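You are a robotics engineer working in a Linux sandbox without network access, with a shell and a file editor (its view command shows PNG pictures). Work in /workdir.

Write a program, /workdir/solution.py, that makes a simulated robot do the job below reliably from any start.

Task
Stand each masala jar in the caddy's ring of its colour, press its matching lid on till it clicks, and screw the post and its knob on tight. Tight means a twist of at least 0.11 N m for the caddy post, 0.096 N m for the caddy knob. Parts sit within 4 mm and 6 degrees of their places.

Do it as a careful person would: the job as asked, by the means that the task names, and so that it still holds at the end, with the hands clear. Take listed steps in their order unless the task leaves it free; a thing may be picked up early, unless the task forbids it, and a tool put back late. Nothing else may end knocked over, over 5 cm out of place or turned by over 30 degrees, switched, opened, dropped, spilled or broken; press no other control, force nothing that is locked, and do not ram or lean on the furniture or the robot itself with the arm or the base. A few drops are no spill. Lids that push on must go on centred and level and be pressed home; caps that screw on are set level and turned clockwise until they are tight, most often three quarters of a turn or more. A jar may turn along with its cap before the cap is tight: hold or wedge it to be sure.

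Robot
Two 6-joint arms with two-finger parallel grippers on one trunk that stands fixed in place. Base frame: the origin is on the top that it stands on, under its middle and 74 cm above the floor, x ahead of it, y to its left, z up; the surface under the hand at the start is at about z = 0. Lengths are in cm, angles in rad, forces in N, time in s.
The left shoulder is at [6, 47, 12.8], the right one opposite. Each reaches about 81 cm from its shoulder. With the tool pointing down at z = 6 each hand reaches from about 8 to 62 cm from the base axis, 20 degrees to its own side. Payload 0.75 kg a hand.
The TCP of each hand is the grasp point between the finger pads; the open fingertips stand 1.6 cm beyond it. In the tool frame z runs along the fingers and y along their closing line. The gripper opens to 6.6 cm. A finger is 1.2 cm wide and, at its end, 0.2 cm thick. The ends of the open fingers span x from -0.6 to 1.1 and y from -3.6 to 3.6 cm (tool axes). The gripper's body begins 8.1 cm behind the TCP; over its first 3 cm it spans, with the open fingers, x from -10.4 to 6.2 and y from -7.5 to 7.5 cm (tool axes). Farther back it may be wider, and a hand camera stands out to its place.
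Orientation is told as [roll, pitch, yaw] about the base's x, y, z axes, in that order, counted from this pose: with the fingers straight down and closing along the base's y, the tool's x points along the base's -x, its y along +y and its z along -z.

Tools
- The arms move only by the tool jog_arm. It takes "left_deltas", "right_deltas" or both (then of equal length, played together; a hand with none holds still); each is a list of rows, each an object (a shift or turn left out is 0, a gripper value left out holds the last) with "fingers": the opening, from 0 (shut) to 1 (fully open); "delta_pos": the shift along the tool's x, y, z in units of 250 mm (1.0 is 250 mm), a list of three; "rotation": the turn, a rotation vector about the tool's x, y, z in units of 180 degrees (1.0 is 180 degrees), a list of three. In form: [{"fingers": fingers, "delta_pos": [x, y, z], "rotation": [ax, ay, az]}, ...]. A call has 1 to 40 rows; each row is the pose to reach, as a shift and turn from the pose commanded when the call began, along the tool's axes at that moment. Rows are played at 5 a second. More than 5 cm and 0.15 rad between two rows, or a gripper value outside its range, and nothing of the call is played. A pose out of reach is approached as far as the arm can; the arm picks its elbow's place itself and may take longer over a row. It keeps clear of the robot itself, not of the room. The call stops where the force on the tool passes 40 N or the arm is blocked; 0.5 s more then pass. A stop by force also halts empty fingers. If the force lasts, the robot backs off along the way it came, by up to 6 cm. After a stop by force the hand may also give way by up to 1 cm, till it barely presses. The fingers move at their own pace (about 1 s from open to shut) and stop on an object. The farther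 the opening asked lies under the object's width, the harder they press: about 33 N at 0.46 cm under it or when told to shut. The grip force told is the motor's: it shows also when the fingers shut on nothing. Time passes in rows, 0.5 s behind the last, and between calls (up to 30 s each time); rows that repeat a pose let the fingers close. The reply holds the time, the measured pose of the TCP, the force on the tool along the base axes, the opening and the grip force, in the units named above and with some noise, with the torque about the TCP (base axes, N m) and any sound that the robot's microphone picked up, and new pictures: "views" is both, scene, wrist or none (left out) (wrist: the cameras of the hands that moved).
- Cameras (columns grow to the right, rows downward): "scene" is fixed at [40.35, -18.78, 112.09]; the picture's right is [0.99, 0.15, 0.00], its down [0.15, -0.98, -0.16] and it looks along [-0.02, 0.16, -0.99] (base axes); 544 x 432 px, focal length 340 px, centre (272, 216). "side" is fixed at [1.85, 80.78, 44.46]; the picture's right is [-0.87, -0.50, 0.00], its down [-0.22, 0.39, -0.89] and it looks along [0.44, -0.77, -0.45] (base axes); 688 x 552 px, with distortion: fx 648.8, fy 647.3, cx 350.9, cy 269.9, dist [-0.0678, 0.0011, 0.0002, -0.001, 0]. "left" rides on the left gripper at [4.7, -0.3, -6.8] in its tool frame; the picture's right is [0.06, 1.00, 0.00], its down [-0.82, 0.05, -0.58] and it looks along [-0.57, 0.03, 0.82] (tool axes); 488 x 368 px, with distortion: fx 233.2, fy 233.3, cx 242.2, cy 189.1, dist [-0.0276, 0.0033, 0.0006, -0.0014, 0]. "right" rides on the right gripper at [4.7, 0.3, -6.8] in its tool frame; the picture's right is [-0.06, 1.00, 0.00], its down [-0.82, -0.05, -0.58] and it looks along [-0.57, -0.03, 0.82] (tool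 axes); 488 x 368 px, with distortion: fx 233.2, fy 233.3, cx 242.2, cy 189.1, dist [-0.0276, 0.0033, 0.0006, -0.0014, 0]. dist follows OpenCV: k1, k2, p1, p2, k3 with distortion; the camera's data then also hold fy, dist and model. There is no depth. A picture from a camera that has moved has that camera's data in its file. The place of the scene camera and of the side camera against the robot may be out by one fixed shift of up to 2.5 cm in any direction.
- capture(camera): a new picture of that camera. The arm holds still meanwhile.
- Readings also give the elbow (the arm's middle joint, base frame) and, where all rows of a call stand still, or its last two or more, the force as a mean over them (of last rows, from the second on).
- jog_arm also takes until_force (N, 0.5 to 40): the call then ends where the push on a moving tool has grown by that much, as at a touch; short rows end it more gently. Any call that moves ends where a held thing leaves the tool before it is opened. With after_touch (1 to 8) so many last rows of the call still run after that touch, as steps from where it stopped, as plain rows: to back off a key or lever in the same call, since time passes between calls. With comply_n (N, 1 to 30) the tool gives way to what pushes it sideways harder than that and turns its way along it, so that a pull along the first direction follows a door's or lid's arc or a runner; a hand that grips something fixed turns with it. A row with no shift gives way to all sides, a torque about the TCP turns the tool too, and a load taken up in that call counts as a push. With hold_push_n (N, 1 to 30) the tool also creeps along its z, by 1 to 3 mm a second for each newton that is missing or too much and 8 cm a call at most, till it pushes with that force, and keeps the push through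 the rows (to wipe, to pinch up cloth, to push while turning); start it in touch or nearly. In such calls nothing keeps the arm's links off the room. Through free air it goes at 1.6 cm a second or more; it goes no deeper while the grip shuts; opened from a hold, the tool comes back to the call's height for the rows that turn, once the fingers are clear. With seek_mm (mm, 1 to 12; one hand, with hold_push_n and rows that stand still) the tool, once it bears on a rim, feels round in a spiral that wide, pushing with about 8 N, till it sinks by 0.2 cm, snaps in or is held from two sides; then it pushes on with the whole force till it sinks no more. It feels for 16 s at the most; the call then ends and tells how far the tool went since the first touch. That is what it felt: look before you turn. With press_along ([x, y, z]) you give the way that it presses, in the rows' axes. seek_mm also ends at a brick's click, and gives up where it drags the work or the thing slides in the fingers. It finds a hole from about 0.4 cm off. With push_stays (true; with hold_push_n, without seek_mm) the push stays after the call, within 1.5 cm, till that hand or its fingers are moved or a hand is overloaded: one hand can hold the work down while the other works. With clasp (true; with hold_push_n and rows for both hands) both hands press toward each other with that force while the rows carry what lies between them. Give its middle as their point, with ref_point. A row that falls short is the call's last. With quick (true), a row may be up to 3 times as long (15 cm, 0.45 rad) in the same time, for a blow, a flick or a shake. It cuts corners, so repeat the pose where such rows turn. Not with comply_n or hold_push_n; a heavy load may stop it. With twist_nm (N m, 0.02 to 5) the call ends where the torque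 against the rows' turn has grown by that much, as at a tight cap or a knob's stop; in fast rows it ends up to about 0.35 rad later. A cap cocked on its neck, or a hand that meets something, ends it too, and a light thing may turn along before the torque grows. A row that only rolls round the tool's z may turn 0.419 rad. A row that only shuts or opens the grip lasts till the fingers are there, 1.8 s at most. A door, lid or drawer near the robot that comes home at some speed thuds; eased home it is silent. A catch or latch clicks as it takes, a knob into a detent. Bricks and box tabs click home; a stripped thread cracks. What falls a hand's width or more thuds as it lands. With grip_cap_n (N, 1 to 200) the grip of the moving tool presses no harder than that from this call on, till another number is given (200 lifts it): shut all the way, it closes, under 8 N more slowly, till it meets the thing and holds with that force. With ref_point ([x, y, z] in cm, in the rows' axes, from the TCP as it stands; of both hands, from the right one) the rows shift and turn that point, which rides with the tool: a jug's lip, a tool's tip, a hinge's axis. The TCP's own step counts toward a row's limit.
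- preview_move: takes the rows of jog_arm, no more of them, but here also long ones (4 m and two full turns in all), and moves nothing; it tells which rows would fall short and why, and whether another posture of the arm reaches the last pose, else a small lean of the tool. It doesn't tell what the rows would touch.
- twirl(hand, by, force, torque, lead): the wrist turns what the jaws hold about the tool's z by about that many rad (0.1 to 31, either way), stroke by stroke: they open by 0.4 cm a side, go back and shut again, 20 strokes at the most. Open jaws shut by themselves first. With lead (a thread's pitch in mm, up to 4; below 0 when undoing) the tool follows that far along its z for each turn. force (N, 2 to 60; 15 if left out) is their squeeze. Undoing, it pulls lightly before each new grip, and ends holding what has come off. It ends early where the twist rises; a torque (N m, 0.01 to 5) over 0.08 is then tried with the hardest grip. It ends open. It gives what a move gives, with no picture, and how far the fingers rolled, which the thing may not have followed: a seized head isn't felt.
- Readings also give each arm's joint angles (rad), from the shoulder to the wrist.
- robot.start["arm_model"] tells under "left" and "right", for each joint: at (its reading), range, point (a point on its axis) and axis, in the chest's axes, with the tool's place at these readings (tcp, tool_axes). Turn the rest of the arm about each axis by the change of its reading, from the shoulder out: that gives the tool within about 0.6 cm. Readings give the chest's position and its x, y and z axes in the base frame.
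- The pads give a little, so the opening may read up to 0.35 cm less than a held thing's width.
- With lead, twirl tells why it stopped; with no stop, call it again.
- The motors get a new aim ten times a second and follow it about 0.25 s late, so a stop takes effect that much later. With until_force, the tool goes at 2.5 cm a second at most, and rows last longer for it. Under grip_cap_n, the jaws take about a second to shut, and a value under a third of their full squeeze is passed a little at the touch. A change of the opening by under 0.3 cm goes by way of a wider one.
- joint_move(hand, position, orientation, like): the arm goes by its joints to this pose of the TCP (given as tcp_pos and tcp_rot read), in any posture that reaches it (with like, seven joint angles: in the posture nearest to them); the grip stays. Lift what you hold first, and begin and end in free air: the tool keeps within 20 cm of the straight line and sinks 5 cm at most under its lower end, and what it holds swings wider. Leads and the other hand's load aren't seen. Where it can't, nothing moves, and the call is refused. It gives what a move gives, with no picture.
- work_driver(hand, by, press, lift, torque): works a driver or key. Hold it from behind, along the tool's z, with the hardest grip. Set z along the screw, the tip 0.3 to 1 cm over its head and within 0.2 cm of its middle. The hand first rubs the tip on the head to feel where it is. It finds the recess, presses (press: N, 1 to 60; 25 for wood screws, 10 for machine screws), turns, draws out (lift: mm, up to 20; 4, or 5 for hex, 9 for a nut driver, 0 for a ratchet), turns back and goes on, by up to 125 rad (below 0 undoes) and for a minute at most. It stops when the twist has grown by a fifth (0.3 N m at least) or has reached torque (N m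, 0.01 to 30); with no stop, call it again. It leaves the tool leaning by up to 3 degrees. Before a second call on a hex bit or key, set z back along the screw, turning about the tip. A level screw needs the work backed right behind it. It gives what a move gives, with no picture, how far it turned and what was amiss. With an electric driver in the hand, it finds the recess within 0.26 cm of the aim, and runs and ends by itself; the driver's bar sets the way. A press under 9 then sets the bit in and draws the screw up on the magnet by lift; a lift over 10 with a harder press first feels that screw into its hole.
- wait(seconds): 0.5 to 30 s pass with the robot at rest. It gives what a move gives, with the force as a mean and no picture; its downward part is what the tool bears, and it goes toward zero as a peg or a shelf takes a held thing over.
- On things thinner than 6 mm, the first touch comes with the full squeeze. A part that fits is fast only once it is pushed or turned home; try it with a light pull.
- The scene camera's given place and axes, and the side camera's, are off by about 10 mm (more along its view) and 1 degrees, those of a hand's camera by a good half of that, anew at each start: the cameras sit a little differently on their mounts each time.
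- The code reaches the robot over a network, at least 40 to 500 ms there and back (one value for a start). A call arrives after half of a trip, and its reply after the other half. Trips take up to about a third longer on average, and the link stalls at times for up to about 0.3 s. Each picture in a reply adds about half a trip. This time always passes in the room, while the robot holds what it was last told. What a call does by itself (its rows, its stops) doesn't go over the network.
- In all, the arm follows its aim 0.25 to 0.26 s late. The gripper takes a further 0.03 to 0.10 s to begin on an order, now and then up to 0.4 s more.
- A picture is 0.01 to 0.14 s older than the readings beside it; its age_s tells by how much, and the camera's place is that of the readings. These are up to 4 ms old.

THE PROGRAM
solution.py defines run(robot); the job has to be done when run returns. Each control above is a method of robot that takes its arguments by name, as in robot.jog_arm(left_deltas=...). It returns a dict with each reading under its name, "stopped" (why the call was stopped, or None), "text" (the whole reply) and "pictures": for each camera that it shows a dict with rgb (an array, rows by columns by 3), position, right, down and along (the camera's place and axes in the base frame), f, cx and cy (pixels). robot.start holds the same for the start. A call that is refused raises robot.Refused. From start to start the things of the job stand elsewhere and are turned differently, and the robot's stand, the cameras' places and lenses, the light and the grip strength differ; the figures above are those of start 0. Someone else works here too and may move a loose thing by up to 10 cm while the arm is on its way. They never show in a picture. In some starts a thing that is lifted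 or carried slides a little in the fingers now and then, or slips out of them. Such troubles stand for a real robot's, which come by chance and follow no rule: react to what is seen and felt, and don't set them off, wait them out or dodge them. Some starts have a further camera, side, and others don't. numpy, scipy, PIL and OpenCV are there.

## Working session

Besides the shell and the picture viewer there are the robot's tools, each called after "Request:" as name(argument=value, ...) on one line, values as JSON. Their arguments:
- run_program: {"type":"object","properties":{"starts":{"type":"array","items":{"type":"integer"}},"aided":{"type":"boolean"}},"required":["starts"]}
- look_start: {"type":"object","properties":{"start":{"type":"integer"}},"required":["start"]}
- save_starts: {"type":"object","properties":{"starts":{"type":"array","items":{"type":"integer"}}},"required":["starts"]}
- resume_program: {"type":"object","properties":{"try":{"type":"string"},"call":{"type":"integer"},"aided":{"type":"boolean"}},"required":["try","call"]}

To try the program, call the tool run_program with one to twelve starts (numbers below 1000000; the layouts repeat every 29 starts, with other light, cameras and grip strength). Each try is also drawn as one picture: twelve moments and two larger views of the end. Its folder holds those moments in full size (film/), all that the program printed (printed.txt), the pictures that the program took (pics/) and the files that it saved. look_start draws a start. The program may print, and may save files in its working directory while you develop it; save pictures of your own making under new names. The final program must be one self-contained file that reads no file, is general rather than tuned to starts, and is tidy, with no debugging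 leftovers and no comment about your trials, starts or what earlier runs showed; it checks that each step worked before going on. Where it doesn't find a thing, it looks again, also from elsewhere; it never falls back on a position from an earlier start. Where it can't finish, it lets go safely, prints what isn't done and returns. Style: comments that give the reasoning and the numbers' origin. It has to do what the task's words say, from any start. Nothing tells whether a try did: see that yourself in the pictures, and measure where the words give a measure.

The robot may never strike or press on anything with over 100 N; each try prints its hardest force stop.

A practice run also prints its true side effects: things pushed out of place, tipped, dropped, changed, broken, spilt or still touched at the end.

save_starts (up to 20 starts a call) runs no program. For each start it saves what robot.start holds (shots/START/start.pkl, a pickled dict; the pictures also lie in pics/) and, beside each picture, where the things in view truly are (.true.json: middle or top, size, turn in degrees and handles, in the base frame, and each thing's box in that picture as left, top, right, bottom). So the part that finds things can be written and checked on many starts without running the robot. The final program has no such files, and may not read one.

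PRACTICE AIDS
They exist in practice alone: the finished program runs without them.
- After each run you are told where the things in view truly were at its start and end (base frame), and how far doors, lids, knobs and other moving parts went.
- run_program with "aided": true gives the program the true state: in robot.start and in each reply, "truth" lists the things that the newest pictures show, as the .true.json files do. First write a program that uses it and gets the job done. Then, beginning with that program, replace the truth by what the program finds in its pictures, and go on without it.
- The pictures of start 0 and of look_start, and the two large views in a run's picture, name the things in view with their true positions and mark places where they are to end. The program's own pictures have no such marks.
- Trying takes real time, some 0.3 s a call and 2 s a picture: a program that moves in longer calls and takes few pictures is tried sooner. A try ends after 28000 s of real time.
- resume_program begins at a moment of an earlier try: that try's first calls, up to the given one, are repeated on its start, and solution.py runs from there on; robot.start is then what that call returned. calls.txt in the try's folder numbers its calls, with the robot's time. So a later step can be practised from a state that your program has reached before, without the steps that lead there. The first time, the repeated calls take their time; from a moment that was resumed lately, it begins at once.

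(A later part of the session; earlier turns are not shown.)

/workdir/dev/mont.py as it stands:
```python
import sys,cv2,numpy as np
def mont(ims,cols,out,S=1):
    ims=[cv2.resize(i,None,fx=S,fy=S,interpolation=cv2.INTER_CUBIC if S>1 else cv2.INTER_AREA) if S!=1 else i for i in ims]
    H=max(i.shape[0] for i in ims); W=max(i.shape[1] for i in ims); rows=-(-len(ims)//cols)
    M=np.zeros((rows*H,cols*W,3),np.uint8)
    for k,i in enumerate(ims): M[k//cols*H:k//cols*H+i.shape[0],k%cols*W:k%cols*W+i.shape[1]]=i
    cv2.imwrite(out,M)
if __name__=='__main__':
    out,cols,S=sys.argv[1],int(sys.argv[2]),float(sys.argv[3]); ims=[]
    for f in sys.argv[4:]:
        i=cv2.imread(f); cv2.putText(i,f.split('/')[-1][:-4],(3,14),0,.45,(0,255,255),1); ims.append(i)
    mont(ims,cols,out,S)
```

Request:
run_program(starts=[1056,1057,1058,1059,1060,1061,1062,1063,1064,1065,1066,1067])

```text
start 1056: the program ran to its end; ended at 1116 s after 568 calls; force stops 0; side effects: none; picture: runs/065_start1056/film.png
truly, at the start (base frame, cm): spice caddy middle [32.2, -11.5, 1.5], turned -93.0 degrees; masala jar middle [40.5, -33.4, 3.6], turned 90.0 degrees; masala jar middle [41.6, 13.3, 3.6], turned -58.0 degrees; masala jar middle [30.3, 19.9, 3.6], turned 90.0 degrees; masala jar middle [31.5, -33.1, 3.6], turned 12.0 degrees; masala jar middle [41.0, 24.4, 3.6], turned -170.0 degrees; masala jar middle [57.4, -51.9, 3.2], turned -87.0 degrees; masala jar middle [34.3, 37.3, 3.2], turned -82.0 degrees; masala jar middle [8.9, -28.4, 3.2], turned -11.0 degrees; masala jar lid middle [23.2, 10.8, 1.9], turned 169.0 degrees; masala jar lid middle [22.3, -42.0, 1.9], turned -90.0 degrees; masala jar lid middle [16.9, -63.3, 1.5], turned 109.0 degrees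; masala jar lid middle [32.1, 28.5, 1.9], turned -90.0 degrees; masala jar lid middle [37.6, -52.5, 1.9], turned 70.0 degrees; masala jar lid middle [22.3, 28.5, 1.9], turned -90.0 degrees; masala jar lid middle [22.3, -32.5, 1.9], turned -90.0 degrees
truly, at the end (base frame, cm): spice caddy middle [32.3, -11.5, 1.5], turned -93.0 degrees; masala jar middle [41.5, -12.0, 4.4], turned 143.0 degrees; masala jar middle [38.3, -18.4, 4.4], turned -132.0 degrees; masala jar middle [31.8, -20.5, 4.4], turned 26.0 degrees; masala jar middle [25.6, -17.5, 4.4], turned 98.0 degrees; masala jar middle [23.1, -11.0, 4.4], turned 138.0 degrees; masala jar middle [26.2, -4.7, 4.4], turned 23.0 degrees; masala jar middle [32.8, -2.4, 4.4], turned -129.0 degrees; masala jar middle [39.1, -5.3, 4.4], turned -45.0 degrees; masala jar lid middle [41.5, -12.0, 8.6], turned 141.0 degrees; masala jar lid middle [38.3, -18.4, 8.6], turned -65.0 degrees; masala jar lid middle [31.8, -20.5, 8.6], turned -176.0 degrees; masala jar lid middle [25.6, -17.5, 8.6], turned -157.0 degrees; masala jar lid middle [23.1, -11.0, 8.6], turned 141.0 degrees; masala jar lid middle [26.2, -4.7, 8.6], turned -111.0 degrees; masala jar lid middle [32.8, -2.4, 8.6], turned -78.0 degrees
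Done: jars, lids, post and knob are in place.

start 1057: the program ran to its end; ended at 1030 s after 529 calls; force stops 0; side effects: none; picture: runs/065_start1057/film.png
truly, at the start (base frame, cm): spice caddy middle [34.6, -1.5, 1.5], turned -90.0 degrees; masala jar middle [13.2, -3.2, 3.2], turned 114.0 degrees; masala jar middle [42.5, 23.2, 3.6], turned 1.0 degrees; masala jar middle [43.5, 36.5, 3.6], turned -87.0 degrees; masala jar middle [33.2, -28.7, 3.6], turned 140.0 degrees; masala jar middle [54.0, 43.1, 3.2], turned 44.0 degrees; masala jar middle [46.9, -53.4, 3.2], turned -133.0 degrees; masala jar middle [31.0, 26.9, 3.6], turned 63.0 degrees; masala jar middle [51.2, -39.3, 3.2], turned 8.0 degrees; masala jar lid middle [22.3, 29.0, 1.9], turned -90.0 degrees; masala jar lid middle [11.1, -34.8, 1.5], turned 99.0 degrees; masala jar lid middle [23.4, -52.3, 1.5], turned 11.0 degrees; masala jar lid middle [32.1, 38.5, 1.9], turned -90.0 degrees; masala jar lid middle [60.4, -29.7, 1.5], turned 23.0 degrees; masala jar lid middle [10.3, 33.2, 1.5], turned -127.0 degrees; masala jar lid middle [22.3, -22.5, 1.9], turned -90.0 degrees
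truly, at the end (base frame, cm): spice caddy middle [34.9, -1.8, 1.5], turned -93.0 degrees; masala jar middle [44.1, -2.2, 4.4], turned 84.0 degrees; masala jar middle [41.1, -8.4, 4.4], turned -82.0 degrees; masala jar middle [34.4, -10.9, 4.4], turned 179.0 degrees; masala jar middle [28.1, -8.0, 4.4], turned -137.0 degrees; masala jar middle [25.8, -1.5, 4.4], turned -23.0 degrees; masala jar middle [28.8, 5.1, 4.4], turned -72.0 degrees; masala jar middle [35.3, 7.2, 4.4], turned 46.0 degrees; masala jar middle [41.5, 4.4, 4.4], turned 86.0 degrees; masala jar lid middle [44.1, -2.2, 8.6], turned -95.0 degrees; masala jar lid middle [41.1, -8.4, 8.6], turned 1.0 degrees; masala jar lid middle [34.4, -10.9, 8.6], turned 81.0 degrees; masala jar lid middle [28.1, -8.0, 8.6], turned -143.0 degrees; masala jar lid middle [25.8, -1.5, 8.6], turned 168.0 degrees; masala jar lid middle [28.8, 5.1, 8.6], turned -120.0 degrees; masala jar lid middle [35.3, 7.2, 8.6], turned -86.0 degrees
Done: jars, lids, post and knob are in place.

start 1058: the program ran to its end; ended at 1079 s after 559 calls; force stops 0; side effects: none; picture: runs/065_start1058/film.png
truly, at the start (base frame, cm): spice caddy middle [39.6, 3.5, 1.5], turned -90.0 degrees; masala jar middle [17.0, -21.1, 3.2], turned 72.0 degrees; masala jar middle [46.9, 24.5, 3.6], turned -50.0 degrees; masala jar middle [9.7, 29.7, 3.2], turned 16.0 degrees; masala jar middle [39.6, -15.2, 3.6], turned 58.0 degrees; masala jar middle [57.0, 36.7, 3.2], turned 133.0 degrees; masala jar middle [46.6, -27.0, 3.6], turned -160.0 degrees; masala jar middle [37.1, 24.5, 3.6], turned 150.0 degrees; masala jar middle [28.0, -27.7, 3.6], turned -82.0 degrees; masala jar lid middle [27.3, 34.0, 1.9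], turned -90.0 degrees; masala jar lid middle [37.1, -36.8, 1.9], turned 0.0 degrees; masala jar lid middle [25.6, -48.2, 1.5], turned 95.0 degrees; masala jar lid middle [38.5, 39.8, 1.9], turned 148.0 degrees; masala jar lid middle [36.5, -25.0, 1.9], turned 4.0 degrees; masala jar lid middle [25.0, 43.1, 1.9], turned -130.0 degrees; masala jar lid middle [27.6, -36.8, 1.9], turned 0.0 degrees
truly, at the end (base frame, cm): spice caddy middle [39.6, 3.6, 1.5], turned -90.0 degrees; masala jar middle [48.7, 3.7, 4.4], turned 5.0 degrees; masala jar middle [46.1, -2.7, 4.4], turned -135.0 degrees; masala jar middle [39.5, -5.4, 4.4], turned -5.0 degrees; masala jar middle [33.2, -2.7, 4.4], turned 19.0 degrees; masala jar middle [30.4, 3.5, 4.4], turned 95.0 degrees; masala jar middle [33.1, 9.9, 4.4], turned -121.0 degrees; masala jar middle [39.5, 12.7, 4.4], turned 141.0 degrees; masala jar middle [45.9, 10.0, 4.4], turned -10.0 degrees; masala jar lid middle [48.7, 3.7, 8.6], turned -105.0 degrees; masala jar lid middle [46.1, -2.7, 8.6], turned 30.0 degrees; masala jar lid middle [39.5, -5.4, 8.6], turned 156.0 degrees; masala jar lid middle [33.2, -2.7, 8.6], turned 99.0 degrees; masala jar lid middle [30.4, 3.5, 8.6], turned 32.0 degrees; masala jar lid middle [33.1, 9.9, 8.6], turned -169.0 degrees; masala jar lid middle [39.5, 12.7, 8.6], turned 74.0 degrees
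Done: jars, lids, post and knob are in place.

start 1059: the program ran to its end; ended at 1224 s after 586 calls; force stops 0; side effects: none; picture: runs/065_start1059/film.png
truly, at the start (base frame, cm): spice caddy middle [39.4, -1.1, 1.5], turned -90.0 degrees; masala jar middle [37.1, -22.5, 3.6], turned -90.0 degrees; masala jar middle [42.4, 25.7, 3.6], turned 34.0 degrees; masala jar middle [29.3, 20.1, 3.6], turned 22.0 degrees; masala jar middle [53.0, -52.1, 3.2], turned 123.0 degrees; masala jar middle [48.9, 38.1, 3.6], turned -46.0 degrees; masala jar middle [37.1, -41.5, 3.6], turned 110.0 degrees; masala jar middle [9.7, 1.6, 3.2], turned -110.0 degrees; masala jar middle [47.2, -26.6, 3.6], turned 135.0 degrees; masala jar lid middle [27.3, 29.0, 1.9], turned -90.0 degrees; masala jar lid middle [27.0, -23.1, 1.9], turned -88.0 degrees; masala jar lid middle [28.5, -40.8, 1.9], turned -179.0 degrees; masala jar lid middle [37.1, 38.5, 1.9], turned -90.0 degrees; masala jar lid middle [37.1, -32.0, 1.9], turned -90.0 degrees; masala jar lid middle [42.5, 47.8, 1.5], turned 92.0 degrees; masala jar lid middle [48.4, -38.7, 1.9], turned -86.0 degrees
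truly, at the end (base frame, cm): spice caddy middle [38.3, -3.0, 1.5], turned -90.0 degrees; masala jar middle [47.4, -3.0, 4.4], turned -82.0 degrees; masala jar middle [44.8, -9.4, 4.4], turned -38.0 degrees; masala jar middle [38.3, -12.0, 4.4], turned -37.0 degrees; masala jar middle [31.9, -9.3, 4.4], turned -105.0 degrees; masala jar middle [29.2, -2.9, 4.4], turned -97.0 degrees; masala jar middle [31.9, 3.6, 4.4], turned 165.0 degrees; masala jar middle [38.5, 6.1, 4.4], turned -35.0 degrees; masala jar middle [44.8, 3.2, 4.4], turned -153.0 degrees; masala jar lid middle [47.4, -3.0, 8.6], turned -112.0 degrees; masala jar lid middle [44.8, -9.4, 8.6], turned -93.0 degrees; masala jar lid middle [38.3, -12.0, 8.6], turned -146.0 degrees; masala jar lid middle [31.9, -9.3, 8.6], turned -145.0 degrees; masala jar lid middle [29.2, -2.9, 8.6], turned -53.0 degrees; masala jar lid middle [31.9, 3.6, 8.6], turned 33.0 degrees; masala jar lid middle [38.5, 6.1, 8.6], turned -41.0 degrees
Done: jars, lids, post and knob are in place.

start 1060: the program ran to its end; ended at 1176 s after 534 calls; force stops 0; side effects: none; picture: runs/065_start1060/film.png
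truly, at the start (base frame, cm): spice caddy middle [35.0, 4.1, 1.5], turned -92.0 degrees; masala jar middle [43.4, -18.3, 3.6], turned -22.0 degrees; masala jar middle [46.9, 24.5, 3.6], turned -50.0 degrees; masala jar middle [56.2, 40.6, 3.2], turned 52.0 degrees; masala jar middle [38.4, -36.8, 3.6], turned 6.0 degrees; masala jar middle [47.6, 52.7, 3.2], turned -124.0 degrees; masala jar middle [38.3, -46.4, 3.2], turned 175.0 degrees; masala jar middle [36.8, 27.9, 3.6], turned -25.0 degrees; masala jar middle [47.7, -30.2, 3.6], turned -9.0 degrees; masala jar lid middle [25.7, 30.6, 1.9], turned -81.0 degrees; masala jar lid middle [8.3, -29.3, 1.5], turned -176.0 degrees; masala jar lid middle [27.3, -36.5, 1.9], turned -90.0 degrees; masala jar lid middle [37.1, 43.5, 1.9], turned -90.0 degrees; masala jar lid middle [37.1, -27.0, 1.9], turned -90.0 degrees; masala jar lid middle [27.3, 43.5, 1.9], turned -90.0 degrees; masala jar lid middle [27.3, -17.5, 1.9], turned -90.0 degrees
truly, at the end (base frame, cm): spice caddy middle [34.9, 4.3, 1.5], turned -91.0 degrees; masala jar middle [44.0, 4.0, 4.4], turned -5.0 degrees; masala jar middle [41.3, -2.3, 4.4], turned -102.0 degrees; masala jar middle [34.7, -4.7, 4.4], turned 37.0 degrees; masala jar middle [28.3, -1.9, 4.4], turned 4.0 degrees; masala jar middle [25.9, 4.4, 4.4], turned 163.0 degrees; masala jar middle [28.6, 10.7, 4.4], turned -127.0 degrees; masala jar middle [35.3, 13.3, 4.4], turned -43.0 degrees; masala jar middle [41.4, 10.6, 4.4], turned 85.0 degrees; masala jar lid middle [44.0, 4.0, 8.6], turned -89.0 degrees; masala jar lid middle [41.3, -2.3, 8.6], turned 39.0 degrees; masala jar lid middle [34.7, -4.7, 8.6], turned -59.0 degrees; masala jar lid middle [28.3, -1.9, 8.6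], turned -146.0 degrees; masala jar lid middle [25.9, 4.4, 8.6], turned -54.0 degrees; masala jar lid middle [28.6, 10.7, 8.6], turned -137.0 degrees; masala jar lid middle [35.3, 13.3, 8.6], turned -32.0 degrees
Done: jars, lids, post and knob are in place.

start 1061: the program ran to its end; ended at 1256 s after 587 calls; force stops 0; side effects: none; picture: runs/065_start1061/film.png
truly, at the start (base frame, cm): spice caddy middle [39.6, -6.5, 1.5], turned -90.0 degrees; masala jar middle [35.1, -27.5, 3.6], turned -170.0 degrees; masala jar middle [47.7, 17.4, 3.6], turned 47.0 degrees; masala jar middle [27.4, 24.9, 3.6], turned -56.0 degrees; masala jar middle [62.8, -43.2, 3.2], turned 160.0 degrees; masala jar middle [22.0, 43.8, 3.2], turned 6.0 degrees; masala jar middle [32.2, -59.3, 3.2], turned 36.0 degrees; masala jar middle [37.1, 14.5, 3.6], turned 150.0 degrees; masala jar middle [37.9, -46.5, 3.6], turned -17.0 degrees; masala jar lid middle [8.8, 31.6, 1.5], turned 80.0 degrees; masala jar lid middle [27.3, -37.0, 1.9], turned -90.0 degrees; masala jar lid middle [26.8, -48.2, 1.9], turned 125.0 degrees; masala jar lid middle [54.2, 43.8, 1.5], turned 113.0 degrees; masala jar lid middle [37.1, -37.0, 1.9], turned -90.0 degrees; masala jar lid middle [37.0, 27.1, 1.9], turned -27.0 degrees; masala jar lid middle [27.3, -27.5, 1.9], turned -90.0 degrees
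truly, at the end (base frame, cm): spice caddy middle [39.6, -6.3, 1.5], turned -91.0 degrees; masala jar middle [48.7, -6.3, 4.4], turned -131.0 degrees; masala jar middle [45.8, -12.8, 4.4], turned -29.0 degrees; masala jar middle [39.4, -15.4, 4.4], turned -120.0 degrees; masala jar middle [33.1, -12.6, 4.4], turned -133.0 degrees; masala jar middle [30.5, -6.3, 4.4], turned -61.0 degrees; masala jar middle [33.2, 0.2, 4.4], turned 90.0 degrees; masala jar middle [39.7, 2.7, 4.4], turned 137.0 degrees; masala jar middle [46.2, 0.0, 4.4], turned 39.0 degrees; masala jar lid middle [48.7, -6.3, 8.6], turned 48.0 degrees; masala jar lid middle [45.8, -12.8, 8.6], turned -73.0 degrees; masala jar lid middle [39.4, -15.4, 8.6], turned 173.0 degrees; masala jar lid middle [33.1, -12.6, 8.6], turned 10.0 degrees; masala jar lid middle [30.5, -6.3, 8.6], turned -50.0 degrees; masala jar lid middle [33.2, 0.2, 8.6], turned -55.0 degrees; masala jar lid middle [39.7, 2.7, 8.6], turned -78.0 degrees
Done: jars, lids, post and knob are in place.

start 1062: the program ran to its end; ended at 1155 s after 573 calls; force stops 0; side effects: none; picture: runs/065_start1062/film.png
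truly, at the start (base frame, cm): spice caddy middle [39.6, -6.5, 1.5], turned -90.0 degrees; masala jar middle [39.4, -28.9, 3.6], turned 2.0 degrees; masala jar middle [46.9, 14.5, 3.6], turned -50.0 degrees; masala jar middle [35.5, 29.8, 3.6], turned 0.0 degrees; masala jar middle [48.1, -41.2, 3.6], turned -30.0 degrees; masala jar middle [31.4, 43.5, 3.2], turned -173.0 degrees; masala jar middle [38.0, -57.8, 3.2], turned -17.0 degrees; masala jar middle [35.0, 20.3, 3.6], turned 94.0 degrees; masala jar middle [11.5, -17.1, 3.2], turned 118.0 degrees; masala jar lid middle [42.1, 44.8, 1.5], turned -14.0 degrees; masala jar lid middle [27.3, -37.0, 1.9], turned -90.0 degrees; masala jar lid middle [27.3, -46.5, 1.9], turned -90.0 degrees; masala jar lid middle [46.8, 33.6, 1.9], turned 11.0 degrees; masala jar lid middle [37.1, -37.0, 1.9], turned -90.0 degrees; masala jar lid middle [27.3, 33.5, 1.9], turned -90.0 degrees; masala jar lid middle [18.0, -36.9, 1.5], turned -22.0 degrees
truly, at the end (base frame, cm): spice caddy middle [39.5, -6.6, 1.5], turned -90.0 degrees; masala jar middle [48.5, -6.5, 4.4], turned 48.0 degrees; masala jar middle [45.9, -13.1, 4.4], turned -124.0 degrees; masala jar middle [39.6, -15.6, 4.4], turned -86.0 degrees; masala jar middle [33.1, -12.9, 4.4], turned 84.0 degrees; masala jar middle [30.4, -6.7, 4.4], turned 109.0 degrees; masala jar middle [33.0, -0.1, 4.4], turned 51.0 degrees; masala jar middle [39.5, 2.6, 4.4], turned 43.0 degrees; masala jar middle [45.9, -0.2, 4.4], turned 90.0 degrees; masala jar lid middle [48.5, -6.5, 8.6], turned -119.0 degrees; masala jar lid middle [45.9, -13.1, 8.6], turned -73.0 degrees; masala jar lid middle [39.6, -15.6, 8.6], turned -47.0 degrees; masala jar lid middle [33.1, -12.9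, 8.6], turned -71.0 degrees; masala jar lid middle [30.4, -6.7, 8.6], turned -49.0 degrees; masala jar lid middle [33.0, -0.1, 8.6], turned -118.0 degrees; masala jar lid middle [39.5, 2.6, 8.6], turned -149.0 degrees
Done: jars, lids, post and knob are in place.

start 1063: the program ran to its end; ended at 1079 s after 538 calls; force stops 0; side effects: none; picture: runs/065_start1063/film.png
truly, at the start (base frame, cm): spice caddy middle [39.6, -11.5, 1.5], turned -90.0 degrees; masala jar middle [36.7, -32.2, 3.6], turned -90.0 degrees; masala jar middle [43.7, 13.6, 3.6], turned -94.0 degrees; masala jar middle [57.2, 21.6, 3.2], turned 164.0 degrees; masala jar middle [46.7, -44.4, 3.6], turned -107.0 degrees; masala jar middle [56.3, 31.9, 3.2], turned 54.0 degrees; masala jar middle [36.7, -51.2, 3.6], turned 110.0 degrees; masala jar middle [49.7, 41.7, 3.2], turned -127.0 degrees; masala jar middle [46.5, -32.2, 3.6], turned -170.0 degrees; masala jar lid middle [28.4, 25.1, 1.9], turned -69.0 degrees; masala jar lid middle [32.7, -41.8, 1.9], turned -173.0 degrees; masala jar lid middle [26.9, -51.2, 1.9], turned -90.0 degrees; masala jar lid middle [37.1, 28.5, 1.9], turned -90.0 degrees; masala jar lid middle [36.4, -65.2, 1.5], turned 75.0 degrees; masala jar lid middle [15.9, 24.7, 1.5], turned 178.0 degrees; masala jar lid middle [26.9, -32.2, 1.9], turned -90.0 degrees
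truly, at the end (base frame, cm): spice caddy middle [39.6, -11.4, 1.5], turned -90.0 degrees; masala jar middle [48.8, -11.6, 4.4], turned -37.0 degrees; masala jar middle [46.1, -17.9, 4.4], turned -169.0 degrees; masala jar middle [39.6, -20.5, 4.4], turned 75.0 degrees; masala jar middle [33.2, -17.7, 4.4], turned 6.0 degrees; masala jar middle [30.6, -11.5, 4.4], turned -17.0 degrees; masala jar middle [33.3, -4.9, 4.4], turned 165.0 degrees; masala jar middle [39.7, -2.5, 4.4], turned -177.0 degrees; masala jar middle [46.1, -4.9, 4.4], turned -143.0 degrees; masala jar lid middle [48.8, -11.6, 8.6], turned -139.0 degrees; masala jar lid middle [46.1, -17.9, 8.6], turned -147.0 degrees; masala jar lid middle [39.6, -20.5, 8.6], turned -38.0 degrees; masala jar lid middle [33.2, -17.7, 8.6], turned -166.0 degrees; masala jar lid middle [30.6, -11.5, 8.6], turned 72.0 degrees; masala jar lid middle [33.3, -4.9, 8.6], turned -177.0 degrees; masala jar lid middle [39.7, -2.5, 8.6], turned -74.0 degrees
Done: jars, lids, post and knob are in place.

start 1064: the program ran to its end; ended at 1097 s after 564 calls; force stops 0; side effects: none; picture: runs/065_start1064/film.png
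truly, at the start (base frame, cm): spice caddy middle [39.6, -6.5, 1.5], turned -90.0 degrees; masala jar middle [37.1, -27.5, 3.6], turned -90.0 degrees; masala jar middle [46.1, 22.0, 3.6], turned -6.0 degrees; masala jar middle [63.5, 22.8, 3.2], turned 105.0 degrees; masala jar middle [58.8, -42.0, 3.2], turned 54.0 degrees; masala jar middle [45.5, 31.4, 3.6], turned -71.0 degrees; masala jar middle [26.7, -58.2, 3.2], turned 103.0 degrees; masala jar middle [14.6, 21.3, 3.2], turned 18.0 degrees; masala jar middle [29.6, -28.6, 3.6], turned -4.0 degrees; masala jar lid middle [11.4, 31.4, 1.5], turned 76.0 degrees; masala jar lid middle [27.3, -37.0, 1.9], turned -90.0 degrees; masala jar lid middle [45.9, -47.4, 1.9], turned -4.0 degrees; masala jar lid middle [32.3, 45.0, 1.5], turned 157.0 degrees; masala jar lid middle [41.1, -37.0, 1.9], turned 93.0 degrees; masala jar lid middle [27.3, 33.5, 1.9], turned -90.0 degrees; masala jar lid middle [12.1, -34.5, 1.5], turned -21.0 degrees
truly, at the end (base frame, cm): spice caddy middle [39.5, -6.5, 1.5], turned -90.0 degrees; masala jar middle [48.6, -6.5, 4.4], turned -47.0 degrees; masala jar middle [45.9, -13.0, 4.4], turned -84.0 degrees; masala jar middle [39.5, -15.7, 4.4], turned 28.0 degrees; masala jar middle [33.0, -12.9, 4.4], turned 170.0 degrees; masala jar middle [30.3, -6.6, 4.4], turned -138.0 degrees; masala jar middle [33.0, 0.0, 4.4], turned -177.0 degrees; masala jar middle [39.5, 2.5, 4.4], turned 36.0 degrees; masala jar middle [45.9, -0.1, 4.4], turned 6.0 degrees; masala jar lid middle [48.6, -6.5, 8.6], turned 40.0 degrees; masala jar lid middle [45.9, -13.0, 8.6], turned -72.0 degrees; masala jar lid middle [39.5, -15.7, 8.6], turned 41.0 degrees; masala jar lid middle [33.0, -12.9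, 8.6], turned 59.0 degrees; masala jar lid middle [30.3, -6.6, 8.6], turned 133.0 degrees; masala jar lid middle [33.0, 0.0, 8.6], turned -118.0 degrees; masala jar lid middle [39.5, 2.5, 8.6], turned -170.0 degrees
Done: jars, lids, post and knob are in place.

start 1065: the program ran to its end; ended at 1197 s after 564 calls; force stops 0; side effects: none; picture: runs/065_start1065/film.png
truly, at the start (base frame, cm): spice caddy middle [39.6, -1.5, 1.5], turned -90.0 degrees; masala jar middle [37.1, -22.5, 3.6], turned -90.0 degrees; masala jar middle [60.3, 45.5, 3.2], turned -23.0 degrees; masala jar middle [46.5, 36.1, 3.6], turned -61.0 degrees; masala jar middle [27.2, -42.0, 3.6], turned 29.0 degrees; masala jar middle [47.5, 20.5, 3.6], turned 91.0 degrees; masala jar middle [37.1, -41.5, 3.6], turned 110.0 degrees; masala jar middle [18.4, 22.5, 3.2], turned -108.0 degrees; masala jar middle [64.3, -30.1, 3.2], turned 157.0 degrees; masala jar lid middle [56.5, 29.8, 1.5], turned 177.0 degrees; masala jar lid middle [47.4, -37.6, 1.9], turned 100.0 degrees; masala jar lid middle [36.5, -50.8, 1.5], turned -179.0 degrees; masala jar lid middle [37.1, 38.5, 1.9], turned -90.0 degrees; masala jar lid middle [12.3, -29.8, 1.5], turned -118.0 degrees; masala jar lid middle [25.7, 36.2, 1.9], turned 83.0 degrees; masala jar lid middle [31.2, -31.0, 1.9], turned -31.0 degrees
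truly, at the end (base frame, cm): spice caddy middle [38.5, -3.0, 1.5], turned -90.0 degrees; masala jar middle [47.5, -2.9, 4.4], turned -74.0 degrees; masala jar middle [45.0, -9.3, 4.4], turned -134.0 degrees; masala jar middle [38.6, -12.2, 4.4], turned -156.0 degrees; masala jar middle [32.1, -9.4, 4.4], turned 141.0 degrees; masala jar middle [29.4, -3.1, 4.4], turned 63.0 degrees; masala jar middle [32.1, 3.5, 4.4], turned 162.0 degrees; masala jar middle [38.4, 6.2, 4.4], turned -93.0 degrees; masala jar middle [44.9, 3.5, 4.4], turned 61.0 degrees; masala jar lid middle [47.5, -2.9, 8.6], turned 145.0 degrees; masala jar lid middle [45.0, -9.3, 8.6], turned 130.0 degrees; masala jar lid middle [38.6, -12.2, 8.6], turned -127.0 degrees; masala jar lid middle [32.1, -9.4, 8.6], turned -136.0 degrees; masala jar lid middle [29.4, -3.1, 8.6], turned -172.0 degrees; masala jar lid middle [32.1, 3.5, 8.6], turned 54.0 degrees; masala jar lid middle [38.4, 6.2, 8.6], turned 44.0 degrees
Done: jars, lids, post and knob are in place.

start 1066: the program ran to its end; ended at 1115 s after 572 calls; force stops 0; side effects: none; picture: runs/065_start1066/film.png
truly, at the start (base frame, cm): spice caddy middle [37.9, -6.1, 1.5], turned -89.0 degrees; masala jar middle [38.2, -32.3, 3.6], turned 76.0 degrees; masala jar middle [46.9, 14.5, 3.6], turned -50.0 degrees; masala jar middle [37.1, 24.0, 3.6], turned -10.0 degrees; masala jar middle [14.1, -32.5, 3.2], turned -64.0 degrees; masala jar middle [46.5, 31.4, 3.6], turned -148.0 degrees; masala jar middle [43.0, -39.9, 3.6], turned 86.0 degrees; masala jar middle [15.5, 9.9, 3.2], turned 84.0 degrees; masala jar middle [46.9, -27.5, 3.6], turned -170.0 degrees; masala jar lid middle [27.3, 24.0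, 1.9], turned -90.0 degrees; masala jar lid middle [27.3, -37.0, 1.9], turned -90.0 degrees; masala jar lid middle [14.8, -20.7, 1.5], turned 174.0 degrees; masala jar lid middle [36.3, 46.4, 1.5], turned 38.0 degrees; masala jar lid middle [36.0, -55.9, 1.5], turned 94.0 degrees; masala jar lid middle [27.3, 33.5, 1.9], turned -90.0 degrees; masala jar lid middle [27.3, -27.5, 1.9], turned -90.0 degrees
truly, at the end (base frame, cm): spice caddy middle [38.0, -6.1, 1.5], turned -89.0 degrees; masala jar middle [47.0, -6.0, 4.4], turned 126.0 degrees; masala jar middle [44.4, -12.5, 4.4], turned -125.0 degrees; masala jar middle [38.2, -15.2, 4.4], turned -85.0 degrees; masala jar middle [31.6, -12.6, 4.4], turned -1.0 degrees; masala jar middle [28.9, -6.3, 4.4], turned 156.0 degrees; masala jar middle [31.5, 0.3, 4.4], turned 126.0 degrees; masala jar middle [37.8, 2.9, 4.4], turned 104.0 degrees; masala jar middle [44.2, 0.4, 4.4], turned -145.0 degrees; masala jar lid middle [47.0, -6.0, 8.6], turned -156.0 degrees; masala jar lid middle [44.4, -12.5, 8.6], turned -70.0 degrees; masala jar lid middle [38.2, -15.2, 8.6], turned 149.0 degrees; masala jar lid middle [31.6, -12.6, 8.6], turned -64.0 degrees; masala jar lid middle [28.9, -6.3, 8.6], turned 169.0 degrees; masala jar lid middle [31.5, 0.3, 8.6], turned -120.0 degrees; masala jar lid middle [37.8, 2.9, 8.6], turned -75.0 degrees
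Done: jars, lids, post and knob are in place.

start 1067: the program ran to its end; ended at 1133 s after 535 calls; force stops 0; side effects: none; picture: runs/065_start1067/film.png
truly, at the start (base frame, cm): spice caddy middle [38.1, 3.4, 1.5], turned -88.0 degrees; masala jar middle [37.1, -17.5, 3.6], turned -90.0 degrees; masala jar middle [46.8, 26.4, 3.6], turned -49.0 degrees; masala jar middle [33.9, 36.0, 3.6], turned 46.0 degrees; masala jar middle [46.9, -27.0, 3.6], turned 30.0 degrees; masala jar middle [45.4, 40.5, 3.6], turned 3.0 degrees; masala jar middle [50.1, -49.4, 3.2], turned 137.0 degrees; masala jar middle [37.0, 26.3, 3.6], turned 151.0 degrees; masala jar middle [46.9, -17.5, 3.6], turned -170.0 degrees; masala jar lid middle [25.8, 45.6, 1.9], turned -142.0 degrees; masala jar lid middle [27.9, -45.9, 1.5], turned -128.0 degrees; masala jar lid middle [17.7, -30.9, 1.5], turned -121.0 degrees; masala jar lid middle [36.8, 45.3, 1.9], turned -89.0 degrees; masala jar lid middle [28.1, -25.7, 1.9], turned -83.0 degrees; masala jar lid middle [17.3, 29.6, 1.5], turned -165.0 degrees; masala jar lid middle [13.3, -8.6, 1.5], turned -107.0 degrees
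truly, at the end (base frame, cm): spice caddy middle [38.0, 3.4, 1.5], turned -88.0 degrees; masala jar middle [47.1, 3.7, 4.4], turned -81.0 degrees; masala jar middle [44.7, -2.9, 4.4], turned -105.0 degrees; masala jar middle [38.3, -5.7, 4.4], turned 36.0 degrees; masala jar middle [32.0, -3.3, 4.4], turned 12.0 degrees; masala jar middle [29.0, 3.0, 4.4], turned -51.0 degrees; masala jar middle [31.5, 9.4, 4.4], turned -145.0 degrees; masala jar middle [37.8, 12.4, 4.4], turned 137.0 degrees; masala jar middle [44.1, 10.1, 4.4], turned -162.0 degrees; masala jar lid middle [47.1, 3.7, 8.6], turned -154.0 degrees; masala jar lid middle [44.7, -2.9, 8.6], turned -83.0 degrees; masala jar lid middle [38.3, -5.7, 8.6], turned -126.0 degrees; masala jar lid middle [32.0, -3.3, 8.6], turned -148.0 degrees; masala jar lid middle [29.0, 3.0, 8.6], turned -62.0 degrees; masala jar lid middle [31.5, 9.4, 8.6], turned -165.0 degrees; masala jar lid middle [37.8, 12.4, 8.6], turned -72.0 degrees
Trying again: the purple lid did not click.
Done: jars, lids, post and knob are in place.
```

```bash
cd /workdir; rm -f /tmp/m.png; files=""; for s in $(seq 1056 1067); do files="$files runs/065_start$s/pics/$(ls runs/065_start$s/pics | grep png | tail -1)"; done; python3 dev/mont.py /tmp/m.png 4 0.8 $files; python3 - <<'EOF'
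import cv2,numpy as np
ims=[cv2.resize(cv2.imread('/workdir/runs/065_start%d/film.png'%s)[600:1000,60:580],(390,300),interpolation=cv2.INTER_AREA) for s in range(1056,1068)]
cv2.imwrite('/tmp/ends.png',np.vstack([np.hstack(ims[i:i+4]) for i in (0,4,8)]))
EOF
```

```text
(no output)
```

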